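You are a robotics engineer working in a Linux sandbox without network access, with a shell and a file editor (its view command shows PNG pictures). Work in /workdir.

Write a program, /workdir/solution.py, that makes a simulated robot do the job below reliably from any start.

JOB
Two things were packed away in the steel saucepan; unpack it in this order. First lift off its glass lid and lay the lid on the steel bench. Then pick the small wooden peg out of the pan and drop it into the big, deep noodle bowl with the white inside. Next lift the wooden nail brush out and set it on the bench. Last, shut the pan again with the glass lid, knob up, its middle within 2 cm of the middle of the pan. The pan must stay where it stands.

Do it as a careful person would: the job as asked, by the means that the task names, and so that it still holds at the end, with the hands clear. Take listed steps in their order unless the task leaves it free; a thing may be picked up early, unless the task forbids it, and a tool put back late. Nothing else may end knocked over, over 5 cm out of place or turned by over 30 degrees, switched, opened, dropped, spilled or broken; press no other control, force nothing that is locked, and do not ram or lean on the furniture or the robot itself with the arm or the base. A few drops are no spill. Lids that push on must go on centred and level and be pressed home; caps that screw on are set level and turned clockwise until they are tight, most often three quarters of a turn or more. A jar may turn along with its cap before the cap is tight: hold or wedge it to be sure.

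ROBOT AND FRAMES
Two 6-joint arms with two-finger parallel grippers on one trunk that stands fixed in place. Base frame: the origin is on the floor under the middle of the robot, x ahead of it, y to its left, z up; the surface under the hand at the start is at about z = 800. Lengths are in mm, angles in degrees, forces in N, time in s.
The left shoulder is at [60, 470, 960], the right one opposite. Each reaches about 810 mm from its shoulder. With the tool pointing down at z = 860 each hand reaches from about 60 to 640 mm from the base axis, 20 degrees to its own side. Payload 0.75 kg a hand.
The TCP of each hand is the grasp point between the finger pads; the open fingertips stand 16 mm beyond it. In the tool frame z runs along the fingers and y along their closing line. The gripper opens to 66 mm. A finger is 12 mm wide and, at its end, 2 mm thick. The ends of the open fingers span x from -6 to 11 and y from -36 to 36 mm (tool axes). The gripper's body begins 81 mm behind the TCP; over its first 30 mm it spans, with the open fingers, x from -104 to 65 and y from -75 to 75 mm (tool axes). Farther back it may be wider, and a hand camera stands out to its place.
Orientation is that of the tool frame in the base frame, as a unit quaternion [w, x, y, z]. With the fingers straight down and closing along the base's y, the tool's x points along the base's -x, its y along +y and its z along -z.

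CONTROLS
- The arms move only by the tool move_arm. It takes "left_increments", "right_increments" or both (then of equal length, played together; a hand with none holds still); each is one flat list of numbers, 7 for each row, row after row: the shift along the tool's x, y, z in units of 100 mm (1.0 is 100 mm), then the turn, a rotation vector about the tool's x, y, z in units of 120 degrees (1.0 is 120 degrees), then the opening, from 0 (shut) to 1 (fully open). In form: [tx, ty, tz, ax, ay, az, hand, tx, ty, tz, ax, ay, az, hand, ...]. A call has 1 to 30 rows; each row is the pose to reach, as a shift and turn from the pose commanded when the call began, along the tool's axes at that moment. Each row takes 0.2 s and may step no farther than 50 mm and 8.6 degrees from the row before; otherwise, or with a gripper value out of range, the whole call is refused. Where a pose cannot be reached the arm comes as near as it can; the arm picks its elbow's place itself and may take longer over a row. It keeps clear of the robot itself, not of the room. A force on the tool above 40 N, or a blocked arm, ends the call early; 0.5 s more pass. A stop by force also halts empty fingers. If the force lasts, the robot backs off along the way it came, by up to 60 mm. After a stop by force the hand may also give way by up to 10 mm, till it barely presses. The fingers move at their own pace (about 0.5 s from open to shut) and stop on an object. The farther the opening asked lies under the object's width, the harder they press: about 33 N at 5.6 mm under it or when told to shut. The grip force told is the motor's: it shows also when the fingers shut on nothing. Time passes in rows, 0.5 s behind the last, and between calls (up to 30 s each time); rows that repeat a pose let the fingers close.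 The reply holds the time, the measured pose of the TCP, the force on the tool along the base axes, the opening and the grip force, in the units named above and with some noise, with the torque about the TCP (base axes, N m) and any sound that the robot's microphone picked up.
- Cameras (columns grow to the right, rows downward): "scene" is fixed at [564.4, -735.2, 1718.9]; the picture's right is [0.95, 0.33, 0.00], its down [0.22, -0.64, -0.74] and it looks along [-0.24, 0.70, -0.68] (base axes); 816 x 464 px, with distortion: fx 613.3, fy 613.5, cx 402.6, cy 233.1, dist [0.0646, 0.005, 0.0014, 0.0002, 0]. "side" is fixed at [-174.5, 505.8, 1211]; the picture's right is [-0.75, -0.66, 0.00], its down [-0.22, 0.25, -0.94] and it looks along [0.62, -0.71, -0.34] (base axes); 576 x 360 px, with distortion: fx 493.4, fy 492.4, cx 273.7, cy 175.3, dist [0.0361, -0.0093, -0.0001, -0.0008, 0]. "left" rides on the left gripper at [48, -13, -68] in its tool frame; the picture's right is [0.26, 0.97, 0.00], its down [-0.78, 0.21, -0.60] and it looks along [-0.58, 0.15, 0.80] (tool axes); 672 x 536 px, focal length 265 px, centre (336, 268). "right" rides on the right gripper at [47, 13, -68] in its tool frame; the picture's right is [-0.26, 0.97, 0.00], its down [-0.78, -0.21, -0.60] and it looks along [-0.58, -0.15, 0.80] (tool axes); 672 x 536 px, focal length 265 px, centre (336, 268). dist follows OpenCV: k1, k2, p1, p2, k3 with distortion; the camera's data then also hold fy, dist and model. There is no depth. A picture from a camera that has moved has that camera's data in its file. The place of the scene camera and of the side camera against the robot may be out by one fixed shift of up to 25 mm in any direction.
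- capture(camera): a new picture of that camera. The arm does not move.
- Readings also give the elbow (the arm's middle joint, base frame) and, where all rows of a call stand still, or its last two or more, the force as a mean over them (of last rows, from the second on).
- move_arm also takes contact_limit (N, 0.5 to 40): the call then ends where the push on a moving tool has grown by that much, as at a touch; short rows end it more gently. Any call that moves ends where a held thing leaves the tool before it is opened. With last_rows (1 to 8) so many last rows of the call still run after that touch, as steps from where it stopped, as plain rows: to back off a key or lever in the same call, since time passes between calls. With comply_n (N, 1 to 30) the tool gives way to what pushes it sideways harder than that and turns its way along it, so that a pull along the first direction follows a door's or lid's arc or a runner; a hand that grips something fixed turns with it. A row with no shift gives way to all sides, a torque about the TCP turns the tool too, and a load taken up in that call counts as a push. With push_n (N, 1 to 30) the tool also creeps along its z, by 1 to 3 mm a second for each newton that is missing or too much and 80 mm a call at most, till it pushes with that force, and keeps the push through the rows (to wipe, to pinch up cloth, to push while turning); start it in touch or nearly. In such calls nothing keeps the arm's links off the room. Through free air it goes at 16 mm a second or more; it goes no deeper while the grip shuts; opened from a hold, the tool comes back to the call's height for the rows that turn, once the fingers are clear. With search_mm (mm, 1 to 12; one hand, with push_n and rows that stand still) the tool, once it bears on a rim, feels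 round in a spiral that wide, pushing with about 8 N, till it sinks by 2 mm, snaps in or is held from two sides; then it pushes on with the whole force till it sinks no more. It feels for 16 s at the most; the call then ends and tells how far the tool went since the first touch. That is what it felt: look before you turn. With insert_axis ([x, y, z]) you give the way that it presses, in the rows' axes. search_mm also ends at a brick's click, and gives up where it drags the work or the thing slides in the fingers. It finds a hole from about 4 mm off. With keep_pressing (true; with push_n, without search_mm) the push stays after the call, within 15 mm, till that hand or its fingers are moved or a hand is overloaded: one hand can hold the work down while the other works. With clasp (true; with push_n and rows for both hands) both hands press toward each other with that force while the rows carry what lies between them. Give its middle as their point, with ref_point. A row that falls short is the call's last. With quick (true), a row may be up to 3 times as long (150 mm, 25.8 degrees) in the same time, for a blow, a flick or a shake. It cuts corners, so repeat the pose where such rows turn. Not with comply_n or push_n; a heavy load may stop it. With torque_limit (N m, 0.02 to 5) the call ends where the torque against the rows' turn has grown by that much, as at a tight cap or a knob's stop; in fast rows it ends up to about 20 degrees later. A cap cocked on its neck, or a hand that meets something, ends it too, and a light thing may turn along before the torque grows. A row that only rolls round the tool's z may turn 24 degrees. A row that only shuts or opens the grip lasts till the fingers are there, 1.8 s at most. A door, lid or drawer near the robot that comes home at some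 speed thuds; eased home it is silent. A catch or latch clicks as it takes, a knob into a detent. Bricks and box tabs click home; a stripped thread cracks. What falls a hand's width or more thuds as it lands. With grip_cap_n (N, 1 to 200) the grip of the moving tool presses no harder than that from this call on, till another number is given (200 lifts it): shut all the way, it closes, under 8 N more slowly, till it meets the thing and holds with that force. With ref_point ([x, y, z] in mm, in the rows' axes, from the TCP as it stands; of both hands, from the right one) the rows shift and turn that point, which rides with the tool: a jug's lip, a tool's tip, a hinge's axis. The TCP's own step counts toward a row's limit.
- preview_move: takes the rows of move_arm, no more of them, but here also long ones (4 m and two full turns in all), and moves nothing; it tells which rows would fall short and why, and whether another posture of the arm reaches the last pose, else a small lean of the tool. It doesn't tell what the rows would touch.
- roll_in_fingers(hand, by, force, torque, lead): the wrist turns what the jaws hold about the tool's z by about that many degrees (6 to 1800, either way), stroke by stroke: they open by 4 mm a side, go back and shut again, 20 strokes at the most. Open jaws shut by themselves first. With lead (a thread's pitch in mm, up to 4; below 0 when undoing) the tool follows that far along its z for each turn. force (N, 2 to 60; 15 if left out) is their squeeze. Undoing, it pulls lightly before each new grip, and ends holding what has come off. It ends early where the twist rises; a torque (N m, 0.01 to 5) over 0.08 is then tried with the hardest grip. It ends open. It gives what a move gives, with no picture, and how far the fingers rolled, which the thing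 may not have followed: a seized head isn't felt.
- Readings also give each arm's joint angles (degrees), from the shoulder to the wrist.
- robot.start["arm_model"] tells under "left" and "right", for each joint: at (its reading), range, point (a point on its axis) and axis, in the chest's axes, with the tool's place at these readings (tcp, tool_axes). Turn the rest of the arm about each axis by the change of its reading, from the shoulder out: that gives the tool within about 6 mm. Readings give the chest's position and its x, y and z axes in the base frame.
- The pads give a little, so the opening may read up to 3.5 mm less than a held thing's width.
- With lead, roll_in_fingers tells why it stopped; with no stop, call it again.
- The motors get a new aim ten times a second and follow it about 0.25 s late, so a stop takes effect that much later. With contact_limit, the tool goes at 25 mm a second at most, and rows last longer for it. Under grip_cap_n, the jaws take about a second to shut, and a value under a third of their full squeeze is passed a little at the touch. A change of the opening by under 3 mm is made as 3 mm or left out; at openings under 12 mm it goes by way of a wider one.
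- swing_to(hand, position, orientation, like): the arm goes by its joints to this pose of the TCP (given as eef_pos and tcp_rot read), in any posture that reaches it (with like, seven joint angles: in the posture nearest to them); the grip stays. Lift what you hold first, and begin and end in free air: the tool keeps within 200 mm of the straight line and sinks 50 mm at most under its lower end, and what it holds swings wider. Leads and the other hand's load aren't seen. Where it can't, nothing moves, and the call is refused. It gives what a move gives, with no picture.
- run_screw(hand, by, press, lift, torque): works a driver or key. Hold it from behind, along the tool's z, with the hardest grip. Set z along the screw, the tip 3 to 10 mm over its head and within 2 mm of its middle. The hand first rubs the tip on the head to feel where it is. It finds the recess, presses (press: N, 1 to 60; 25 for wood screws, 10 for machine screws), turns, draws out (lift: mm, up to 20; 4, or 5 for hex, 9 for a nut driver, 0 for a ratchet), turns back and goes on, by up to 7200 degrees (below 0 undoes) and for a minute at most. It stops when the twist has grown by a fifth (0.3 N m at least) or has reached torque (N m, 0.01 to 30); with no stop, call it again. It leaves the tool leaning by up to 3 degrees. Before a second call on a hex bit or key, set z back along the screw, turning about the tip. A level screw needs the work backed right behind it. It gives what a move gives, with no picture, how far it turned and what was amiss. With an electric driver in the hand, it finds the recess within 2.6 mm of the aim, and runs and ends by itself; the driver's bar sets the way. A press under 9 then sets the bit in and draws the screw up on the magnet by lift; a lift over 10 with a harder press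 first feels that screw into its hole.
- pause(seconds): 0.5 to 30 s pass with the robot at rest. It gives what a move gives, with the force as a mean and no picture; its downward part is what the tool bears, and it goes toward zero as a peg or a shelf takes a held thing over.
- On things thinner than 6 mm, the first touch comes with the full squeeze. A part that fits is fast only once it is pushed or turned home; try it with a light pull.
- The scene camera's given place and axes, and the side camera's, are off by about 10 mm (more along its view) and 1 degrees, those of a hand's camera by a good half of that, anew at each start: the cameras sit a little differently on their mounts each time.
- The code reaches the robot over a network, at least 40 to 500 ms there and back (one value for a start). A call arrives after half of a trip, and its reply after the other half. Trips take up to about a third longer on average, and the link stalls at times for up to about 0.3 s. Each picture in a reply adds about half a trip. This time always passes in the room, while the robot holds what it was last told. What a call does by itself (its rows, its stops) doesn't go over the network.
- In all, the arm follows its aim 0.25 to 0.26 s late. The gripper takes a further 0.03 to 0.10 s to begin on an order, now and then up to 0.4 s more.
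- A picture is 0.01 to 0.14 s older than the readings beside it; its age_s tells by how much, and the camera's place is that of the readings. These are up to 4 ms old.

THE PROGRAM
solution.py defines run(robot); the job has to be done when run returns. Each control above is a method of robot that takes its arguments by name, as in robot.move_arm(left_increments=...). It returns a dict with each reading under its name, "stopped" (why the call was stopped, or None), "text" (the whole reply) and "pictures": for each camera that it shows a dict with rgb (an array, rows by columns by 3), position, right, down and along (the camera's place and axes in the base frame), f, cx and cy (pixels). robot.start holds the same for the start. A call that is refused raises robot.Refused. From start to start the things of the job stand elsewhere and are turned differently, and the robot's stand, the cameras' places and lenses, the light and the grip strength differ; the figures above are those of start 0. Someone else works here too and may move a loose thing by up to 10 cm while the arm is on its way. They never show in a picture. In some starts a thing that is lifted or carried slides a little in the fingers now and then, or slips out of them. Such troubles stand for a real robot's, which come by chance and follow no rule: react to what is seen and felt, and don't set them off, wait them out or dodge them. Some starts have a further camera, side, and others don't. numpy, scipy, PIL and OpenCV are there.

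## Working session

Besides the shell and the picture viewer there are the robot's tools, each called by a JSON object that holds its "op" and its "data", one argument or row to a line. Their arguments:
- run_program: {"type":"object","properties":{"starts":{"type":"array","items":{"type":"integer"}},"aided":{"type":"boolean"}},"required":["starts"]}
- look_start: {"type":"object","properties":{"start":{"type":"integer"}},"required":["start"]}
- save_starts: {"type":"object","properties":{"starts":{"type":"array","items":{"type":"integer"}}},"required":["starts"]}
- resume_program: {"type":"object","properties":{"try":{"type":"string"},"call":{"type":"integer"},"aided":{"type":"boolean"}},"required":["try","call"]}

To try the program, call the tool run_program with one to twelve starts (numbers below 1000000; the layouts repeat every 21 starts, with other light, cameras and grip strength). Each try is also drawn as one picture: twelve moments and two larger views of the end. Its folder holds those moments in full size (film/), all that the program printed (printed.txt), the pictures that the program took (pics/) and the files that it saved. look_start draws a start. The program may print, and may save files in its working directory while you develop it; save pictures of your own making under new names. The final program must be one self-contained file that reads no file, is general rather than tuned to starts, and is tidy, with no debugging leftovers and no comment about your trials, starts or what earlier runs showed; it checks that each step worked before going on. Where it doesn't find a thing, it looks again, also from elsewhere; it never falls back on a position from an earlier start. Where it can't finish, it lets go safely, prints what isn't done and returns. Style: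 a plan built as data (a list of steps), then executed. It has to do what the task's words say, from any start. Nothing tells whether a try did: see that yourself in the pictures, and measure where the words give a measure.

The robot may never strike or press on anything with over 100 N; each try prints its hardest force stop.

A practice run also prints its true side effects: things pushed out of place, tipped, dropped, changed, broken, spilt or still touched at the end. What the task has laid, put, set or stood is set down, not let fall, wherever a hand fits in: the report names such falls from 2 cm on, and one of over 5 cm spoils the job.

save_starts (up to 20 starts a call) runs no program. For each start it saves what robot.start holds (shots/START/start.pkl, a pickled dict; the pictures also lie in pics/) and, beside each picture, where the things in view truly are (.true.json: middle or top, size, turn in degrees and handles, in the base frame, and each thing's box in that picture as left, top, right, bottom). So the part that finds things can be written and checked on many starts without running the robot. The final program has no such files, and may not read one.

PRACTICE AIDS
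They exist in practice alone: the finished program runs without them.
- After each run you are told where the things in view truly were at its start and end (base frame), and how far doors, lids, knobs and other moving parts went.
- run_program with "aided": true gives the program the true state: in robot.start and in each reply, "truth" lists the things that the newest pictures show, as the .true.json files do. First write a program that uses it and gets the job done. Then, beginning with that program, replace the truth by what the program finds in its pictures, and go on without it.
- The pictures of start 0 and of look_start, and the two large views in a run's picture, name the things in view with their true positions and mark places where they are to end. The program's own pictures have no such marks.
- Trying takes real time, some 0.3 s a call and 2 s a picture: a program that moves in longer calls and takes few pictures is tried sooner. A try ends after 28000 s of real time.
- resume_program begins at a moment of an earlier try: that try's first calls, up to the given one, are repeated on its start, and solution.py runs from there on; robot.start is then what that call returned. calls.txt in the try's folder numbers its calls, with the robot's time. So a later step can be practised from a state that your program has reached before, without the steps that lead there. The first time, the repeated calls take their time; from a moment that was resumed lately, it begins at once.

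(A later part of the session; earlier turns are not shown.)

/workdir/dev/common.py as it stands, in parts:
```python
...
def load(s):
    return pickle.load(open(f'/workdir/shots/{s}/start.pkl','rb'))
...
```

{"op": "run_program", "data": {
  "starts": [1008,1009,1010,1011,1012,1013,1014,1015,1016,1017,1018,1019]
}}

```text
start 1008: the program ran to its end; ended at 386 s after 201 calls; force stops 0; side effects: none; picture: runs/031_start1008/film.png
truly, at the start (base frame, mm): saucepan lid middle [323.0, 150.0, 920.0], turned 0.0 degrees; steel bench top [420.0, -50.0, 800.0], turned -90.0 degrees; bag peg middle [300.0, 154.0, 813.0], turned -90.0 degrees; noodle bowl middle [359.0, -77.0, 842.0], turned 8.0 degrees; nail brush middle [351.0, 150.0, 828.0], turned -90.0 degrees; saucepan middle [409.0, 150.0, 858.0], turned 0.0 degrees; bag peg's sprung half middle [305.0, 146.0, 813.0], turned to -0.0 degrees (shut 0.0, open 15.0); mug middle [550.0, 275.0, 847.0], turned -70.0 degrees; teapot lid middle [570.0, -58.0, 903.0], turned 80.0 degrees; tumbler middle [550.0, 150.0, 846.0], turned -90.0 degrees; handleless tea cup middle [535.0, 65.0, 839.0], turned -90.0 degrees; teapot middle [570.0, -60.0, 847.0], turned 80.0 degrees; toaster cancel button middle [650.0, 220.0, 838.0], slid to -0.0 (shut 0.0, open 2.0); toaster browning dial middle [647.0, 160.0, 838.0], turned to 100.0 degrees (shut 0.0, open 250.0); mug middle [610.0, 390.0, 847.0], turned -120.0 degrees; toaster lever middle [756.0, 190.0, 926.0], slid to -0.0 (shut 0.0, open 76.0)
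truly, at the end (base frame, mm): saucepan lid middle [323.0, 150.0, 920.0], turned 0.0 degrees; steel bench top [420.0, -50.0, 800.0], turned -90.0 degrees; bag peg middle [366.0, -78.0, 820.0], turned -153.0 degrees; noodle bowl middle [359.0, -77.0, 842.0], turned 8.0 degrees; nail brush middle [372.0, 649.0, 817.0], turned 50.0 degrees; saucepan middle [409.0, 150.0, 858.0], turned 0.0 degrees; slice of bread middle [379.0, -580.0, 813.0]; bread plate middle [380.0, -580.0, 808.0], turned -90.0 degrees; mug middle [550.0, 275.0, 847.0], turned -70.0 degrees; mug middle [610.0, 390.0, 847.0], turned -120.0 degrees
truly, parts that move: bag peg's sprung half turns from 0 (shut) to 15 (open) degrees: -0 at the start, -0 to -0 on the way, -0 at the end; toaster cancel button slides from 0 (shut) to 2 (open) mm: -0 at the start, -0 to -0 on the way, -0 at the end; toaster browning dial turns from 0 (shut) to 250 (open) degrees: 100 at the start, 100 to 100 on the way, 100 at the end; toaster lever slides from 0 (shut) to 76 (open) mm: -0 at the start, -0 to -0 on the way, -0 at the end; microwave door turns from 0 (shut) to 100 (open) degrees: 0 at the start, 0 to 0 on the way, 0 at the end; rice cooker heat dial turns from 210 (shut) to 0 (open) degrees: 210 at the start, 210 to 210 on the way, 210 at the end; top bench unit drawer slides from 0 (shut) to 605 (open) mm: 0 at the start, 0 to 0 on the way, 0 at the end; kettle switch turns from 0 (shut) to 14 (open) degrees: 0 at the start, 0 to 0 on the way, 0 at the end
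Done: find the pan
Done: find the bowl
Done: lay the lid on the bench
Done: look into the open pan
Done: see how the nail brush lies in it
Done: drop the peg into the bowl
Done: set the nail brush on the bench
Done: shut the pan with the lid
Done: leave the pan where it stood
Done: take the hands clear

start 1009: the program ran to its end; ended at 467 s after 242 calls; force stops 0; side effects: none; picture: runs/031_start1009/film.png
truly, at the start (base frame, mm): saucepan lid middle [323.0, 150.0, 920.0], turned 0.0 degrees; steel bench top [420.0, -50.0, 800.0], turned -90.0 degrees; bag peg middle [300.0, 154.0, 813.0], turned -90.0 degrees; noodle bowl middle [321.0, -244.0, 842.0], turned -98.0 degrees; nail brush middle [351.0, 150.0, 828.0], turned -90.0 degrees; saucepan middle [409.0, 150.0, 858.0], turned 0.0 degrees; bag peg's sprung half middle [305.0, 146.0, 813.0], turned to -0.0 degrees (shut 0.0, open 15.0); mug middle [550.0, 275.0, 847.0], turned -70.0 degrees; tumbler middle [550.0, 150.0, 846.0], turned -90.0 degrees; handleless tea cup middle [535.0, 65.0, 839.0], turned -90.0 degrees; teapot lid middle [570.0, -58.0, 903.0], turned 80.0 degrees; teapot middle [570.0, -60.0, 847.0], turned 80.0 degrees; toaster cancel button middle [650.0, 220.0, 838.0], slid to -0.0 (shut 0.0, open 2.0); toaster browning dial middle [647.0, 160.0, 838.0], turned to 100.0 degrees (shut 0.0, open 250.0); mug middle [610.0, 390.0, 847.0], turned -120.0 degrees; toaster lever middle [756.0, 190.0, 926.0], slid to -0.0 (shut 0.0, open 76.0)
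truly, at the end (base frame, mm): saucepan lid middle [322.0, 150.0, 920.0], turned 0.0 degrees; steel bench top [420.0, -50.0, 800.0], turned -90.0 degrees; bag peg middle [326.0, -247.0, 821.0], turned 130.0 degrees; noodle bowl middle [321.0, -244.0, 842.0], turned -98.0 degrees; nail brush middle [382.0, 612.0, 817.0], turned 47.0 degrees; saucepan middle [409.0, 150.0, 858.0], turned 0.0 degrees; slice of bread middle [379.0, -580.0, 813.0]; bread plate middle [380.0, -580.0, 808.0], turned -90.0 degrees; bag peg's sprung half middle [316.0, -244.0, 820.0], turned to -0.0 degrees (shut 0.0, open 15.0); mug middle [550.0, 275.0, 847.0], turned -70.0 degrees
truly, parts that move: bag peg's sprung half turns from 0 (shut) to 15 (open) degrees: -0 at the start, -0 to -0 on the way, -0 at the end; toaster cancel button slides from 0 (shut) to 2 (open) mm: -0 at the start, -0 to -0 on the way, -0 at the end; toaster browning dial turns from 0 (shut) to 250 (open) degrees: 100 at the start, 100 to 100 on the way, 100 at the end; toaster lever slides from 0 (shut) to 76 (open) mm: -0 at the start, -0 to -0 on the way, -0 at the end; microwave door turns from 0 (shut) to 100 (open) degrees: 0 at the start, 0 to 0 on the way, 0 at the end; rice cooker heat dial turns from 210 (shut) to 0 (open) degrees: 210 at the start, 210 to 210 on the way, 210 at the end; kitchen scale tare button slides from 0 (shut) to 2 (open) mm: -0 at the start, -0 to -0 on the way, -0 at the end; kettle switch turns from 0 (shut) to 14 (open) degrees: 0 at the start, 0 to 0 on the way, 0 at the end
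Done: find the pan
Done: find the bowl
Done: lay the lid on the bench
Done: look into the open pan
Done: see how the nail brush lies in it
Done: drop the peg into the bowl
Done: set the nail brush on the bench
Done: shut the pan with the lid
Done: leave the pan where it stood
Done: take the hands clear

start 1010: the program ran to its end; ended at 388 s after 193 calls; force stops 0; side effects: none; picture: runs/031_start1010/film.png
truly, at the start (base frame, mm): saucepan lid middle [323.0, 150.0, 920.0], turned 0.0 degrees; steel bench top [420.0, -50.0, 800.0], turned -90.0 degrees; bag peg middle [300.0, 154.0, 813.0], turned -90.0 degrees; noodle bowl middle [328.0, -165.0, 842.0], turned 7.0 degrees; nail brush middle [351.0, 150.0, 828.0], turned -90.0 degrees; saucepan middle [409.0, 150.0, 858.0], turned 0.0 degrees; bag peg's sprung half middle [305.0, 146.0, 813.0], turned to -0.0 degrees (shut 0.0, open 15.0); mug middle [550.0, 275.0, 847.0], turned -70.0 degrees; tumbler middle [550.0, 150.0, 846.0], turned -90.0 degrees; handleless tea cup middle [535.0, 65.0, 839.0], turned -90.0 degrees; teapot lid middle [570.0, -58.0, 903.0], turned 80.0 degrees; teapot middle [570.0, -60.0, 847.0], turned 80.0 degrees; toaster cancel button middle [650.0, 220.0, 838.0], slid to -0.0 (shut 0.0, open 2.0); toaster browning dial middle [647.0, 160.0, 838.0], turned to 100.0 degrees (shut 0.0, open 250.0); mug middle [610.0, 390.0, 847.0], turned -120.0 degrees; toaster lever middle [756.0, 190.0, 926.0], slid to -0.0 (shut 0.0, open 76.0)
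truly, at the end (base frame, mm): saucepan lid middle [322.0, 149.0, 920.0], turned 2.0 degrees; steel bench top [420.0, -50.0, 800.0], turned -90.0 degrees; bag peg middle [335.0, -167.0, 821.0], turned -160.0 degrees; noodle bowl middle [328.0, -165.0, 842.0], turned 7.0 degrees; nail brush middle [361.0, 649.0, 817.0], turned 45.0 degrees; saucepan middle [409.0, 150.0, 858.0], turned 0.0 degrees; slice of bread middle [379.0, -580.0, 813.0]; bread plate middle [380.0, -580.0, 808.0], turned -90.0 degrees; bag peg's sprung half middle [329.0, -175.0, 821.0], turned to -0.0 degrees (shut 0.0, open 15.0); mug middle [550.0, 275.0, 847.0], turned -70.0 degrees; microwave door middle [628.0, -654.0, 941.0], turned to 0.0 degrees (shut 0.0, open 100.0); mug middle [610.0, 390.0, 847.0], turned -120.0 degrees
truly, parts that move: bag peg's sprung half turns from 0 (shut) to 15 (open) degrees: -0 at the start, -0 to -0 on the way, -0 at the end; toaster cancel button slides from 0 (shut) to 2 (open) mm: -0 at the start, -0 to -0 on the way, -0 at the end; toaster browning dial turns from 0 (shut) to 250 (open) degrees: 100 at the start, 100 to 100 on the way, 100 at the end; toaster lever slides from 0 (shut) to 76 (open) mm: -0 at the start, -0 to -0 on the way, -0 at the end; microwave door turns from 0 (shut) to 100 (open) degrees: 0 at the start, 0 to 0 on the way, 0 at the end; rice cooker heat dial turns from 210 (shut) to 0 (open) degrees: 210 at the start, 210 to 210 on the way, 210 at the end; kitchen scale tare button slides from 0 (shut) to 2 (open) mm: -0 at the start, -0 to -0 on the way, -0 at the end; kettle switch turns from 0 (shut) to 14 (open) degrees: 0 at the start, 0 to 0 on the way, 0 at the end
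Done: find the pan
Done: find the bowl
Done: lay the lid on the bench
Done: look into the open pan
Done: see how the nail brush lies in it
Done: drop the peg into the bowl
Done: set the nail brush on the bench
Done: shut the pan with the lid
Done: leave the pan where it stood
Done: take the hands clear

start 1011: the program ran to its end; ended at 331 s after 188 calls; force stops 0; side effects: none; picture: runs/031_start1011/film.png
truly, at the start (base frame, mm): saucepan lid middle [323.0, 150.0, 920.0], turned 0.0 degrees; steel bench top [420.0, -50.0, 800.0], turned -90.0 degrees; bag peg middle [300.0, 154.0, 813.0], turned -90.0 degrees; noodle bowl middle [360.0, -121.0, 842.0], turned 77.0 degrees; nail brush middle [351.0, 150.0, 828.0], turned -90.0 degrees; saucepan middle [409.0, 150.0, 858.0], turned 0.0 degrees; bag peg's sprung half middle [305.0, 146.0, 813.0], turned to -0.0 degrees (shut 0.0, open 15.0); mug middle [550.0, 275.0, 847.0], turned -70.0 degrees; tumbler middle [550.0, 150.0, 846.0], turned -90.0 degrees; handleless tea cup middle [535.0, 65.0, 839.0], turned -90.0 degrees; teapot lid middle [570.0, -58.0, 903.0], turned 80.0 degrees; teapot middle [570.0, -60.0, 847.0], turned 80.0 degrees; toaster cancel button middle [650.0, 220.0, 838.0], slid to -0.0 (shut 0.0, open 2.0); toaster browning dial middle [647.0, 160.0, 838.0], turned to 100.0 degrees (shut 0.0, open 250.0); mug middle [610.0, 390.0, 847.0], turned -120.0 degrees; toaster lever middle [756.0, 190.0, 926.0], slid to -0.0 (shut 0.0, open 76.0)
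truly, at the end (base frame, mm): saucepan lid middle [322.0, 149.0, 920.0], turned 0.0 degrees; steel bench top [420.0, -50.0, 800.0], turned -90.0 degrees; bag peg middle [363.0, -125.0, 820.0], turned -149.0 degrees; noodle bowl middle [360.0, -121.0, 842.0], turned 77.0 degrees; nail brush middle [382.0, 595.0, 817.0], turned 45.0 degrees; saucepan middle [409.0, 150.0, 858.0], turned 0.0 degrees; slice of bread middle [379.0, -580.0, 813.0]; bread plate middle [380.0, -580.0, 808.0], turned -90.0 degrees; mug middle [550.0, 275.0, 847.0], turned -70.0 degrees; microwave door middle [628.0, -654.0, 941.0], turned to 0.0 degrees (shut 0.0, open 100.0); bag peg's sprung half middle [359.0, -133.0, 821.0], turned to -0.0 degrees (shut 0.0, open 15.0)
truly, parts that move: bag peg's sprung half turns from 0 (shut) to 15 (open) degrees: -0 at the start, -0 to -0 on the way, -0 at the end; toaster cancel button slides from 0 (shut) to 2 (open) mm: -0 at the start, -0 to -0 on the way, -0 at the end; toaster browning dial turns from 0 (shut) to 250 (open) degrees: 100 at the start, 100 to 100 on the way, 100 at the end; toaster lever slides from 0 (shut) to 76 (open) mm: -0 at the start, -0 to -0 on the way, -0 at the end; microwave door turns from 0 (shut) to 100 (open) degrees: 0 at the start, 0 to 0 on the way, 0 at the end; rice cooker heat dial turns from 210 (shut) to 0 (open) degrees: 210 at the start, 210 to 210 on the way, 210 at the end; kettle switch turns from 0 (shut) to 14 (open) degrees: 0 at the start, 0 to 0 on the way, 0 at the end; kettle lid turns from 0 (shut) to 82 (open) degrees: -0 at the start, -0 to -0 on the way, -0 at the end
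Done: find the pan
Done: find the bowl
Done: lay the lid on the bench
Done: look into the open pan
Done: see how the nail brush lies in it
Done: drop the peg into the bowl
Done: set the nail brush on the bench
Done: shut the pan with the lid
Done: leave the pan where it stood
Done: take the hands clear

start 1012: the program ran to its end; ended at 359 s after 181 calls; force stops 0; side effects: none; picture: runs/031_start1012/film.png
truly, at the start (base frame, mm): saucepan lid middle [323.0, 150.0, 920.0], turned 0.0 degrees; steel bench top [420.0, -50.0, 800.0], turned -90.0 degrees; bag peg middle [300.0, 154.0, 813.0], turned -90.0 degrees; noodle bowl middle [323.0, -146.0, 842.0], turned -156.0 degrees; nail brush middle [351.0, 150.0, 828.0], turned -90.0 degrees; saucepan middle [409.0, 150.0, 858.0], turned 0.0 degrees; bag peg's sprung half middle [305.0, 146.0, 813.0], turned to -0.0 degrees (shut 0.0, open 15.0); mug middle [550.0, 275.0, 847.0], turned -70.0 degrees; teapot lid middle [570.0, -58.0, 903.0], turned 80.0 degrees; tumbler middle [550.0, 150.0, 846.0], turned -90.0 degrees; handleless tea cup middle [535.0, 65.0, 839.0], turned -90.0 degrees; teapot middle [570.0, -60.0, 847.0], turned 80.0 degrees; toaster cancel button middle [650.0, 220.0, 838.0], slid to -0.0 (shut 0.0, open 2.0); mug middle [610.0, 390.0, 847.0], turned -120.0 degrees; toaster browning dial middle [647.0, 160.0, 838.0], turned to 100.0 degrees (shut 0.0, open 250.0); toaster lever middle [756.0, 190.0, 926.0], slid to -0.0 (shut 0.0, open 76.0)
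truly, at the end (base frame, mm): saucepan lid middle [323.0, 149.0, 920.0], turned 0.0 degrees; steel bench top [420.0, -50.0, 800.0], turned -90.0 degrees; bag peg middle [329.0, -147.0, 819.0], turned -153.0 degrees; noodle bowl middle [323.0, -146.0, 842.0], turned -156.0 degrees; nail brush middle [374.0, 640.0, 817.0], turned 53.0 degrees; saucepan middle [409.0, 150.0, 858.0], turned 0.0 degrees; slice of bread middle [379.0, -580.0, 813.0]; bread plate middle [380.0, -580.0, 808.0], turned -90.0 degrees; mug middle [550.0, 275.0, 847.0], turned -70.0 degrees; bag peg's sprung half middle [323.0, -156.0, 820.0], turned to -0.0 degrees (shut 0.0, open 15.0); mug middle [610.0, 390.0, 847.0], turned -120.0 degrees; microwave door middle [628.0, -654.0, 941.0], turned to 0.0 degrees (shut 0.0, open 100.0)
truly, parts that move: bag peg's sprung half turns from 0 (shut) to 15 (open) degrees: -0 at the start, -0 to -0 on the way, -0 at the end; toaster cancel button slides from 0 (shut) to 2 (open) mm: -0 at the start, -0 to -0 on the way, -0 at the end; toaster browning dial turns from 0 (shut) to 250 (open) degrees: 100 at the start, 100 to 100 on the way, 100 at the end; toaster lever slides from 0 (shut) to 76 (open) mm: -0 at the start, -0 to -0 on the way, -0 at the end; microwave door turns from 0 (shut) to 100 (open) degrees: 0 at the start, 0 to 0 on the way, 0 at the end; rice cooker heat dial turns from 210 (shut) to 0 (open) degrees: 210 at the start, 210 to 210 on the way, 210 at the end; kettle switch turns from 0 (shut) to 14 (open) degrees: 0 at the start, 0 to 0 on the way, 0 at the end; kitchen scale tare button slides from 0 (shut) to 2 (open) mm: -0 at the start, -0 to -0 on the way, -0 at the end
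Done: find the pan
Done: find the bowl
Done: lay the lid on the bench
Done: look into the open pan
Done: see how the nail brush lies in it
Done: drop the peg into the bowl
Done: set the nail brush on the bench
Done: shut the pan with the lid
Done: leave the pan where it stood
Done: take the hands clear

start 1013: the program ran to its end; ended at 370 s after 193 calls; force stops 0; side effects: none; picture: runs/031_start1013/film.png
truly, at the start (base frame, mm): saucepan lid middle [323.0, 200.0, 920.0], turned 0.0 degrees; steel bench top [420.0, 0.0, 800.0], turned -90.0 degrees; bag peg middle [300.0, 204.0, 813.0], turned -90.0 degrees; noodle bowl middle [349.0, -45.0, 842.0], turned -104.0 degrees; nail brush middle [351.0, 200.0, 828.0], turned -90.0 degrees; saucepan middle [409.0, 200.0, 858.0], turned 0.0 degrees; slice of bread middle [379.0, -530.0, 813.0]; bread plate middle [380.0, -530.0, 808.0], turned -90.0 degrees; mug middle [550.0, 325.0, 847.0], turned -70.0 degrees; microwave door middle [628.0, -604.0, 941.0], turned to 0.0 degrees (shut 0.0, open 100.0); tumbler middle [550.0, 200.0, 846.0], turned -90.0 degrees; mug middle [610.0, 440.0, 847.0], turned -120.0 degrees; kitchen scale tare button middle [630.0, -366.0, 819.0], slid to -0.0 (shut 0.0, open 2.0); toaster cancel button middle [650.0, 270.0, 838.0], slid to -0.0 (shut 0.0, open 2.0); kitchen scale middle [575.0, -280.0, 809.0], turned 0.0 degrees; handleless tea cup middle [535.0, 115.0, 839.0], turned -90.0 degrees
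truly, at the end (base frame, mm): saucepan lid middle [323.0, 199.0, 920.0], turned 0.0 degrees; steel bench top [420.0, 0.0, 800.0], turned -90.0 degrees; bag peg middle [356.0, -46.0, 819.0], turned -146.0 degrees; noodle bowl middle [349.0, -45.0, 842.0], turned -103.0 degrees; nail brush middle [355.0, 704.0, 817.0], turned 48.0 degrees; saucepan middle [409.0, 200.0, 858.0], turned 0.0 degrees; slice of bread middle [379.0, -530.0, 813.0]; bread plate middle [380.0, -530.0, 808.0], turned -90.0 degrees; mug middle [550.0, 325.0, 847.0], turned -70.0 degrees; microwave door middle [628.0, -604.0, 941.0], turned to 0.0 degrees (shut 0.0, open 100.0); dish cloth middle [392.0, -772.0, 801.0], its own corners [[265.0, -642.0, 802.0], [261.0, -889.0, 801.0], [510.0, -896.0, 801.0], [515.0, -649.0, 802.0]], 100% lying open; mug middle [610.0, 440.0, 847.0], turned -120.0 degrees
truly, parts that move: microwave door turns from 0 (shut) to 100 (open) degrees: 0 at the start, 0 to 0 on the way, 0 at the end; kitchen scale tare button slides from 0 (shut) to 2 (open) mm: -0 at the start, -0 to -0 on the way, -0 at the end; toaster cancel button slides from 0 (shut) to 2 (open) mm: -0 at the start, -0 to -0 on the way, -0 at the end; toaster browning dial turns from 0 (shut) to 250 (open) degrees: 100 at the start, 100 to 100 on the way, 100 at the end; toaster lever slides from 0 (shut) to 76 (open) mm: -0 at the start, -0 to -0 on the way, -0 at the end; bag peg's sprung half turns from 0 (shut) to 15 (open) degrees: -0 at the start, -0 to -0 on the way, -0 at the end; rice cooker heat dial turns from 210 (shut) to 0 (open) degrees: 210 at the start, 210 to 210 on the way, 210 at the end; kettle switch turns from 0 (shut) to 14 (open) degrees: 0 at the start, 0 to 0 on the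 way, 0 at the end
Done: find the pan
Done: find the bowl
Done: lay the lid on the bench
Done: look into the open pan
Done: see how the nail brush lies in it
Done: drop the peg into the bowl
Done: set the nail brush on the bench
Done: shut the pan with the lid
Done: leave the pan where it stood
Done: take the hands clear

start 1014: the program ran to its end; ended at 432 s after 254 calls; force stops 0; side effects: none; picture: runs/031_start1014/film.png
truly, at the start (base frame, mm): saucepan lid middle [373.0, 150.0, 920.0], turned 0.0 degrees; steel bench top [470.0, -50.0, 800.0], turned -90.0 degrees; bag peg middle [350.0, 154.0, 813.0], turned -90.0 degrees; noodle bowl middle [401.0, -217.0, 842.0], turned 104.0 degrees; nail brush middle [401.0, 150.0, 828.0], turned -90.0 degrees; saucepan middle [459.0, 150.0, 858.0], turned 0.0 degrees; bag peg's sprung half middle [355.0, 146.0, 813.0], turned to -0.0 degrees (shut 0.0, open 15.0); teapot lid middle [620.0, -58.0, 903.0], turned 80.0 degrees; mug middle [600.0, 275.0, 847.0], turned -70.0 degrees; teapot middle [620.0, -60.0, 847.0], turned 80.0 degrees; tumbler middle [600.0, 150.0, 846.0], turned -90.0 degrees; handleless tea cup middle [585.0, 65.0, 839.0], turned -90.0 degrees
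truly, at the end (base frame, mm): saucepan lid middle [372.0, 151.0, 920.0], turned 0.0 degrees; steel bench top [470.0, -50.0, 800.0], turned -90.0 degrees; bag peg middle [409.0, -212.0, 822.0], turned 144.0 degrees; noodle bowl middle [401.0, -217.0, 842.0], turned 104.0 degrees; nail brush middle [395.0, 651.0, 817.0], turned 45.0 degrees; saucepan middle [458.0, 150.0, 858.0], turned 0.0 degrees; slice of bread middle [429.0, -580.0, 813.0]; bread plate middle [430.0, -580.0, 808.0], turned -90.0 degrees; bag peg's sprung half middle [400.0, -211.0, 820.0], turned to -0.0 degrees (shut 0.0, open 15.0)
truly, parts that move: bag peg's sprung half turns from 0 (shut) to 15 (open) degrees: -0 at the start, -0 to -0 on the way, -0 at the end; toaster browning dial turns from 0 (shut) to 250 (open) degrees: 100 at the start, 100 to 100 on the way, 100 at the end; toaster cancel button slides from 0 (shut) to 2 (open) mm: -0 at the start, -0 to -0 on the way, -0 at the end; rice cooker heat dial turns from 210 (shut) to 0 (open) degrees: 210 at the start, 210 to 210 on the way, 210 at the end; kitchen scale tare button slides from 0 (shut) to 2 (open) mm: -0 at the start, -0 to -0 on the way, -0 at the end; top bench unit drawer slides from 0 (shut) to 605 (open) mm: 0 at the start, 0 to 0 on the way, 0 at the end; kettle switch turns from 0 (shut) to 14 (open) degrees: 0 at the start, 0 to 0 on the way, 0 at the end; second bench unit drawer slides from 0 (shut) to 605 (open) mm: 0 at the start, 0 to 0 on the way, 0 at the end
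Done: find the pan
Done: find the bowl
Done: lay the lid on the bench
Done: look into the open pan
Done: see how the nail brush lies in it
Done: drop the peg into the bowl
Done: set the nail brush on the bench
Done: shut the pan with the lid
Done: leave the pan where it stood
Done: take the hands clear

start 1015: the program ran to its end; ended at 382 s after 217 calls; force stops 0; side effects: none; picture: runs/031_start1015/film.png
truly, at the start (base frame, mm): saucepan lid middle [323.0, 150.0, 920.0], turned 0.0 degrees; steel bench top [420.0, -50.0, 800.0], turned -90.0 degrees; bag peg middle [300.0, 154.0, 813.0], turned -90.0 degrees; noodle bowl middle [328.0, -125.0, 842.0], turned -117.0 degrees; nail brush middle [351.0, 150.0, 828.0], turned -90.0 degrees; saucepan middle [409.0, 150.0, 858.0], turned 0.0 degrees; bag peg's sprung half middle [305.0, 146.0, 813.0], turned to -0.0 degrees (shut 0.0, open 15.0); mug middle [550.0, 275.0, 847.0], turned -70.0 degrees; tumbler middle [550.0, 150.0, 846.0], turned -90.0 degrees; teapot lid middle [570.0, -58.0, 903.0], turned 80.0 degrees; handleless tea cup middle [535.0, 65.0, 839.0], turned -90.0 degrees; teapot middle [570.0, -60.0, 847.0], turned 80.0 degrees; mug middle [610.0, 390.0, 847.0], turned -120.0 degrees; toaster cancel button middle [650.0, 220.0, 838.0], slid to -0.0 (shut 0.0, open 2.0); toaster browning dial middle [647.0, 160.0, 838.0], turned to 100.0 degrees (shut 0.0, open 250.0); handleless tea cup middle [705.0, 345.0, 839.0], turned -90.0 degrees
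truly, at the end (base frame, mm): saucepan lid middle [322.0, 149.0, 920.0], turned 6.0 degrees; steel bench top [420.0, -50.0, 800.0], turned -90.0 degrees; bag peg middle [334.0, -127.0, 819.0], turned -158.0 degrees; noodle bowl middle [328.0, -125.0, 842.0], turned -117.0 degrees; nail brush middle [360.0, 636.0, 817.0], turned 44.0 degrees; saucepan middle [409.0, 150.0, 858.0], turned 0.0 degrees; slice of bread middle [379.0, -580.0, 813.0]; bread plate middle [380.0, -580.0, 808.0], turned -90.0 degrees; mug middle [550.0, 275.0, 847.0], turned -70.0 degrees; bag peg's sprung half middle [328.0, -135.0, 820.0], turned to -0.0 degrees (shut 0.0, open 15.0); mug middle [610.0, 390.0, 847.0], turned -120.0 degrees
truly, parts that move: bag peg's sprung half turns from 0 (shut) to 15 (open) degrees: -0 at the start, -0 to -0 on the way, -0 at the end; toaster cancel button slides from 0 (shut) to 2 (open) mm: -0 at the start, -0 to -0 on the way, -0 at the end; toaster browning dial turns from 0 (shut) to 250 (open) degrees: 100 at the start, 100 to 100 on the way, 100 at the end; microwave door turns from 0 (shut) to 100 (open) degrees: 0 at the start, 0 to 0 on the way, 0 at the end; rice cooker heat dial turns from 210 (shut) to 0 (open) degrees: 210 at the start, 210 to 210 on the way, 210 at the end; kitchen scale tare button slides from 0 (shut) to 2 (open) mm: -0 at the start, -0 to -0 on the way, -0 at the end; kettle switch turns from 0 (shut) to 14 (open) degrees: 0 at the start, 0 to 0 on the way, 0 at the end
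Done: find the pan
Done: find the bowl
Done: lay the lid on the bench
Done: look into the open pan
Done: see how the nail brush lies in it
Done: drop the peg into the bowl
Done: set the nail brush on the bench
Trying again: stopped in row 15 (left hand): the held thing left the tool; the commanded pose is now the measured one
Done: shut the pan with the lid
Done: leave the pan where it stood
Done: take the hands clear

start 1016: the program ran to its end; ended at 467 s after 251 calls; force stops 0; side effects: none; picture: runs/031_start1016/film.png
truly, at the start (base frame, mm): saucepan lid middle [423.0, 150.0, 920.0], turned 0.0 degrees; steel bench top [520.0, -50.0, 800.0], turned -90.0 degrees; bag peg middle [400.0, 154.0, 813.0], turned -90.0 degrees; noodle bowl middle [423.0, -330.0, 842.0], turned -104.0 degrees; nail brush middle [451.0, 150.0, 828.0], turned -90.0 degrees; saucepan middle [509.0, 150.0, 858.0], turned 0.0 degrees; bag peg's sprung half middle [405.0, 146.0, 813.0], turned to -0.0 degrees (shut 0.0, open 15.0); teapot lid middle [670.0, -58.0, 903.0], turned 80.0 degrees
truly, at the end (base frame, mm): saucepan lid middle [422.0, 151.0, 920.0], turned 6.0 degrees; steel bench top [520.0, -50.0, 800.0], turned -90.0 degrees; bag peg middle [421.0, -336.0, 819.0], turned 116.0 degrees; noodle bowl middle [423.0, -330.0, 842.0], turned -104.0 degrees; nail brush middle [470.0, 638.0, 817.0], turned 0.0 degrees; saucepan middle [509.0, 150.0, 858.0], turned 0.0 degrees; bag peg's sprung half middle [413.0, -331.0, 820.0], turned to -0.0 degrees (shut 0.0, open 15.0); slice of bread middle [479.0, -581.0, 813.0]; bread plate middle [480.0, -580.0, 808.0], turned -90.0 degrees
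truly, parts that move: bag peg's sprung half turns from 0 (shut) to 15 (open) degrees: -0 at the start, -0 to -0 on the way, -0 at the end; toaster browning dial turns from 0 (shut) to 250 (open) degrees: 100 at the start, 100 to 100 on the way, 100 at the end; toaster cancel button slides from 0 (shut) to 2 (open) mm: -0 at the start, -0 to -0 on the way, -0 at the end; kitchen scale tare button slides from 0 (shut) to 2 (open) mm: -0 at the start, -0 to -0 on the way, -0 at the end; rice cooker heat dial turns from 210 (shut) to 0 (open) degrees: 210 at the start, 210 to 210 on the way, 210 at the end; microwave door turns from 0 (shut) to 100 (open) degrees: 0 at the start, 0 to 0 on the way, 0 at the end; top bench unit drawer slides from 0 (shut) to 605 (open) mm: 0 at the start, 0 to 0 on the way, 0 at the end; kettle switch turns from 0 (shut) to 14 (open) degrees: 0 at the start, 0 to 0 on the way, 0 at the end
Done: find the pan
Done: find the bowl
Done: lay the lid on the bench
Done: look into the open pan
Done: see how the nail brush lies in it
Done: drop the peg into the bowl
Done: set the nail brush on the bench
Done: shut the pan with the lid
Done: leave the pan where it stood
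Done: take the hands clear

start 1017: the program ran to its end; ended at 327 s after 181 calls; force stops 0; side effects: none; picture: runs/031_start1017/film.png
truly, at the start (base frame, mm): saucepan lid middle [323.0, 150.0, 920.0], turned 0.0 degrees; steel bench top [420.0, -50.0, 800.0], turned -90.0 degrees; bag peg middle [300.0, 154.0, 813.0], turned -90.0 degrees; noodle bowl middle [350.0, -212.0, 842.0], turned 92.0 degrees; nail brush middle [351.0, 150.0, 828.0], turned -90.0 degrees; saucepan middle [409.0, 150.0, 858.0], turned 0.0 degrees; bag peg's sprung half middle [305.0, 146.0, 813.0], turned to -0.0 degrees (shut 0.0, open 15.0); teapot lid middle [570.0, -58.0, 903.0], turned 80.0 degrees; teapot middle [570.0, -60.0, 847.0], turned 80.0 degrees; handleless tea cup middle [535.0, 65.0, 839.0], turned -90.0 degrees; tumbler middle [550.0, 150.0, 846.0], turned -90.0 degrees; mug middle [550.0, 275.0, 847.0], turned -70.0 degrees
truly, at the end (base frame, mm): saucepan lid middle [323.0, 151.0, 920.0], turned 1.0 degrees; steel bench top [420.0, -50.0, 800.0], turned -90.0 degrees; bag peg middle [358.0, -214.0, 820.0], turned -160.0 degrees; noodle bowl middle [350.0, -212.0, 842.0], turned 92.0 degrees; nail brush middle [368.0, 637.0, 817.0], turned 40.0 degrees; saucepan middle [409.0, 150.0, 858.0], turned 0.0 degrees; slice of bread middle [379.0, -580.0, 813.0]; bread plate middle [380.0, -580.0, 808.0], turned -90.0 degrees; bag peg's sprung half middle [352.0, -221.0, 821.0], turned to -0.0 degrees (shut 0.0, open 15.0); mug middle [550.0, 275.0, 847.0], turned -70.0 degrees; mug middle [610.0, 390.0, 847.0], turned -120.0 degrees
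truly, parts that move: bag peg's sprung half turns from 0 (shut) to 15 (open) degrees: -0 at the start, -0 to -0 on the way, -0 at the end; microwave door turns from 0 (shut) to 100 (open) degrees: 0 at the start, 0 to 0 on the way, 0 at the end; toaster browning dial turns from 0 (shut) to 250 (open) degrees: 100 at the start, 100 to 100 on the way, 100 at the end; toaster cancel button slides from 0 (shut) to 2 (open) mm: -0 at the start, -0 to -0 on the way, -0 at the end; rice cooker heat dial turns from 210 (shut) to 0 (open) degrees: 210 at the start, 210 to 210 on the way, 210 at the end; kitchen scale tare button slides from 0 (shut) to 2 (open) mm: -0 at the start, -0 to -0 on the way, -0 at the end; kettle switch turns from 0 (shut) to 14 (open) degrees: 0 at the start, 0 to 0 on the way, 0 at the end
Done: find the pan
Done: find the bowl
Done: lay the lid on the bench
Done: look into the open pan
Done: see how the nail brush lies in it
Done: drop the peg into the bowl
Done: set the nail brush on the bench
Done: shut the pan with the lid
Done: leave the pan where it stood
Done: take the hands clear

start 1018: the program ran to its end; ended at 446 s after 233 calls; force stops 0; side effects: none; picture: runs/031_start1018/film.png
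truly, at the start (base frame, mm): saucepan lid middle [323.0, 150.0, 920.0], turned 0.0 degrees; steel bench top [420.0, -50.0, 800.0], turned -90.0 degrees; bag peg middle [300.0, 154.0, 813.0], turned -90.0 degrees; noodle bowl middle [313.0, -244.0, 842.0], turned -10.0 degrees; nail brush middle [351.0, 150.0, 828.0], turned -90.0 degrees; saucepan middle [409.0, 150.0, 858.0], turned 0.0 degrees; mug middle [550.0, 275.0, 847.0], turned -70.0 degrees; mug middle [610.0, 390.0, 847.0], turned -120.0 degrees; tumbler middle [550.0, 150.0, 846.0], turned -90.0 degrees; bag peg's sprung half middle [305.0, 146.0, 813.0], turned to -0.0 degrees (shut 0.0, open 15.0); teapot lid middle [570.0, -58.0, 903.0], turned 80.0 degrees; toaster cancel button middle [650.0, 220.0, 838.0], slid to -0.0 (shut 0.0, open 2.0); teapot middle [570.0, -60.0, 847.0], turned 80.0 degrees; toaster browning dial middle [647.0, 160.0, 838.0], turned to 100.0 degrees (shut 0.0, open 250.0); handleless tea cup middle [535.0, 65.0, 839.0], turned -90.0 degrees; handleless tea cup middle [705.0, 345.0, 839.0], turned -90.0 degrees
truly, at the end (base frame, mm): saucepan lid middle [323.0, 149.0, 920.0], turned -1.0 degrees; steel bench top [420.0, -50.0, 800.0], turned -90.0 degrees; bag peg middle [313.0, -249.0, 820.0], turned 130.0 degrees; noodle bowl middle [313.0, -244.0, 842.0], turned -10.0 degrees; nail brush middle [404.0, 668.0, 817.0], turned 52.0 degrees; saucepan middle [409.0, 150.0, 858.0], turned 0.0 degrees; slice of bread middle [379.0, -580.0, 813.0]; bread plate middle [380.0, -580.0, 808.0], turned -90.0 degrees; bag peg's sprung half middle [304.0, -246.0, 821.0], turned to -0.0 degrees (shut 0.0, open 15.0); mug middle [550.0, 275.0, 847.0], turned -70.0 degrees;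 mug middle [610.0, 390.0, 847.0], turned -120.0 degrees; microwave door middle [628.0, -654.0, 941.0], turned to 0.0 degrees (shut 0.0, open 100.0)
truly, parts that move: bag peg's sprung half turns from 0 (shut) to 15 (open) degrees: -0 at the start, -0 to -0 on the way, -0 at the end; toaster cancel button slides from 0 (shut) to 2 (open) mm: -0 at the start, -0 to -0 on the way, -0 at the end; toaster browning dial turns from 0 (shut) to 250 (open) degrees: 100 at the start, 100 to 100 on the way, 100 at the end; microwave door turns from 0 (shut) to 100 (open) degrees: 0 at the start, 0 to 0 on the way, 0 at the end; rice cooker heat dial turns from 210 (shut) to 0 (open) degrees: 210 at the start, 210 to 210 on the way, 210 at the end; kitchen scale tare button slides from 0 (shut) to 2 (open) mm: -0 at the start, -0 to -0 on the way, -0 at the end; top bench unit drawer slides from 0 (shut) to 605 (open) mm: 0 at the start, 0 to 0 on the way, 0 at the end; kettle switch turns from 0 (shut) to 14 (open) degrees: 0 at the start, 0 to 0 on the way, 0 at the end
Done: find the pan
Done: find the bowl
Done: lay the lid on the bench
Done: look into the open pan
Done: see how the nail brush lies in it
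Done: drop the peg into the bowl
Done: set the nail brush on the bench
Done: shut the pan with the lid
Done: leave the pan where it stood
Done: take the hands clear

start 1019: the program ran to its end; ended at 420 s after 217 calls; force stops 0; side effects: none; picture: runs/031_start1019/film.png
truly, at the start (base frame, mm): saucepan lid middle [373.0, 200.0, 920.0], turned 0.0 degrees; steel bench top [470.0, 0.0, 800.0], turned -90.0 degrees; bag peg middle [350.0, 204.0, 813.0], turned -90.0 degrees; noodle bowl middle [368.0, -145.0, 842.0], turned 11.0 degrees; nail brush middle [401.0, 200.0, 828.0], turned -90.0 degrees; saucepan middle [459.0, 200.0, 858.0], turned 0.0 degrees; bag peg's sprung half middle [355.0, 196.0, 813.0], turned to -0.0 degrees (shut 0.0, open 15.0); teapot lid middle [620.0, -8.0, 903.0], turned 80.0 degrees; mug middle [600.0, 325.0, 847.0], turned -70.0 degrees; tumbler middle [600.0, 200.0, 846.0], turned -90.0 degrees; teapot middle [620.0, -10.0, 847.0], turned 80.0 degrees; handleless tea cup middle [585.0, 115.0, 839.0], turned -90.0 degrees
truly, at the end (base frame, mm): saucepan lid middle [372.0, 200.0, 920.0], turned 0.0 degrees; steel bench top [470.0, 0.0, 800.0], turned -90.0 degrees; bag peg middle [369.0, -149.0, 821.0], turned -145.0 degrees; noodle bowl middle [368.0, -145.0, 842.0], turned 11.0 degrees; nail brush middle [431.0, 687.0, 817.0], turned 46.0 degrees; saucepan middle [459.0, 200.0, 858.0], turned 0.0 degrees; slice of bread middle [429.0, -530.0, 813.0]; bread plate middle [430.0, -530.0, 808.0], turned -90.0 degrees; bag peg's sprung half middle [365.0, -158.0, 823.0], turned to -0.0 degrees (shut 0.0, open 15.0)
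truly, parts that move: bag peg's sprung half turns from 0 (shut) to 15 (open) degrees: -0 at the start, -0 to -0 on the way, -0 at the end; toaster browning dial turns from 0 (shut) to 250 (open) degrees: 100 at the start, 100 to 100 on the way, 100 at the end; toaster cancel button slides from 0 (shut) to 2 (open) mm: -0 at the start, -0 to -0 on the way, -0 at the end; rice cooker heat dial turns from 210 (shut) to 0 (open) degrees: 210 at the start, 210 to 210 on the way, 210 at the end; kitchen scale tare button slides from 0 (shut) to 2 (open) mm: -0 at the start, -0 to -0 on the way, -0 at the end; top bench unit drawer slides from 0 (shut) to 605 (open) mm: 0 at the start, 0 to 0 on the way, 0 at the end; kettle switch turns from 0 (shut) to 14 (open) degrees: 0 at the start, 0 to 0 on the way, 0 at the end; second bench unit drawer slides from 0 (shut) to 605 (open) mm: 0 at the start, 0 to 0 on the way, 0 at the end
Done: find the pan
Done: find the bowl
Done: lay the lid on the bench
Done: look into the open pan
Done: see how the nail brush lies in it
Done: drop the peg into the bowl
Done: set the nail brush on the bench
Trying again: stopped in row 16 (left hand): the held thing left the tool; the commanded pose is now the measured one
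Done: shut the pan with the lid
Done: leave the pan where it stood
Done: take the hands clear
```

View /workdir/runs/031_start1015/film.png

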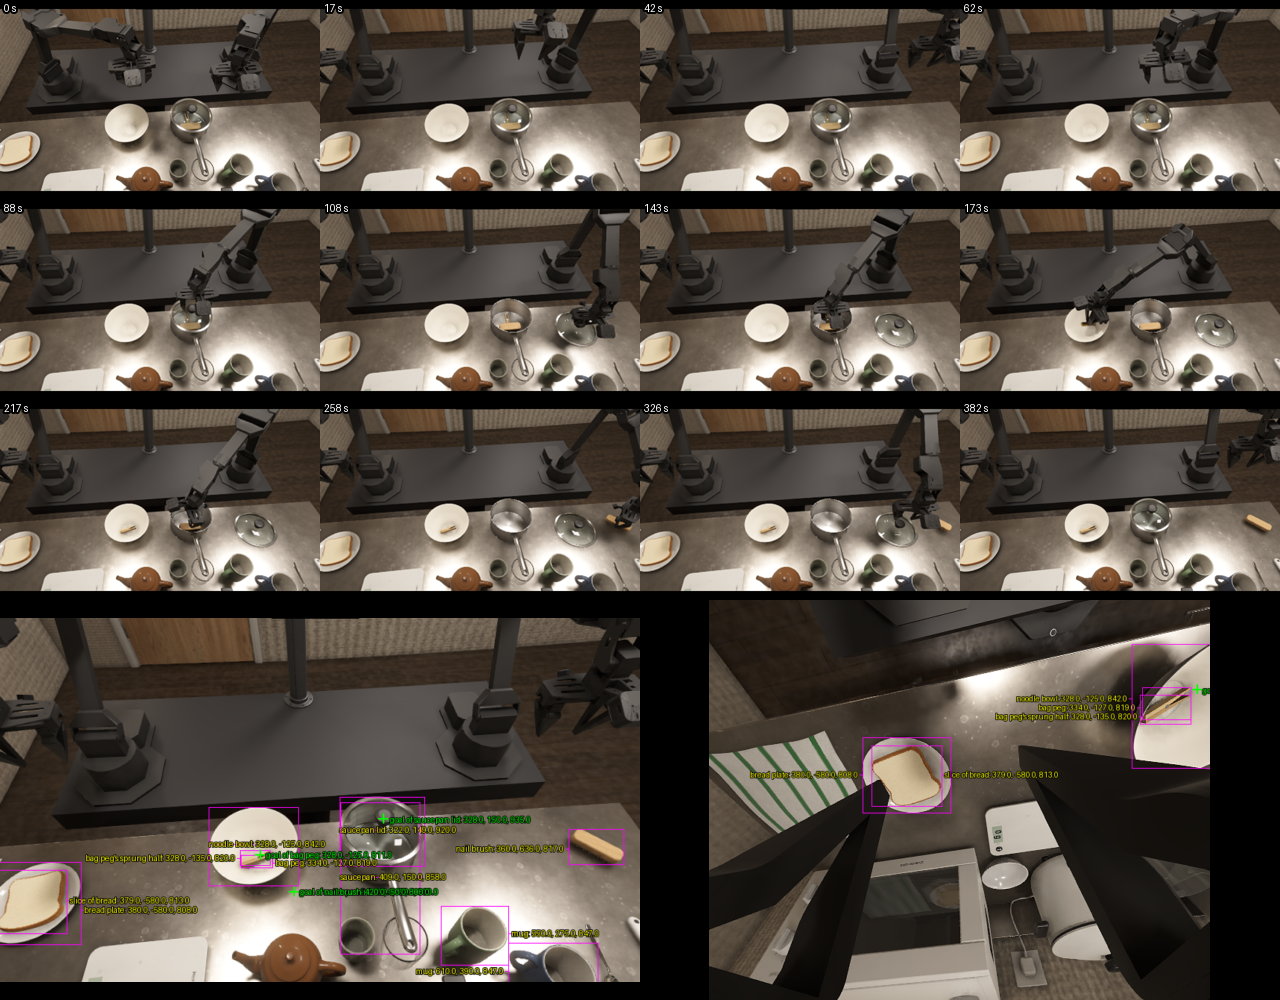

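```bash
cd /workdir && ls runs/031_start1015; grep -n -i -B3 -A2 "left the tool\|thud" runs/031_start1015/calls.txt runs/031_start1019/calls.txt | cut -c1-260 | head -30; head -3 runs/031_start1015/calls.txt | cut -c1-300
```

```text
calls.txt
film
film.png
pics
printed.txt
solution.py
1 4.7 s move_arm
2 6.1 s move_arm
3 6.2 s capture
```

```bash
cd /workdir && python3 - <<'E'
import json,glob
for s in (0,8,14,19):
    for f in sorted(glob.glob(f'shots/{s}/pics/*scene*.true.json'))[:1]:
        d=json.load(open(f));d=d if isinstance(d,list) else d.get('things',d)
        print(s,[t for t in d if 'bench' in t['name']][:1])
E
```

```text
0 [{'name': 'steel bench', 'top': [420.0, -50.0, 800.0], 'size': [1560.0, 340.0], 'yaw': -90.0}]
8 [{'name': 'steel bench', 'top': [520.0, -50.0, 800.0], 'size': [1560.0, 340.0], 'yaw': -90.0}]
14 [{'name': 'steel bench', 'top': [420.0, 0.0, 800.0], 'size': [1560.0, 340.0], 'yaw': -90.0}]
19 [{'name': 'steel bench', 'top': [420.0, -100.0, 800.0], 'size': [1560.0, 340.0], 'yaw': -90.0}]
```

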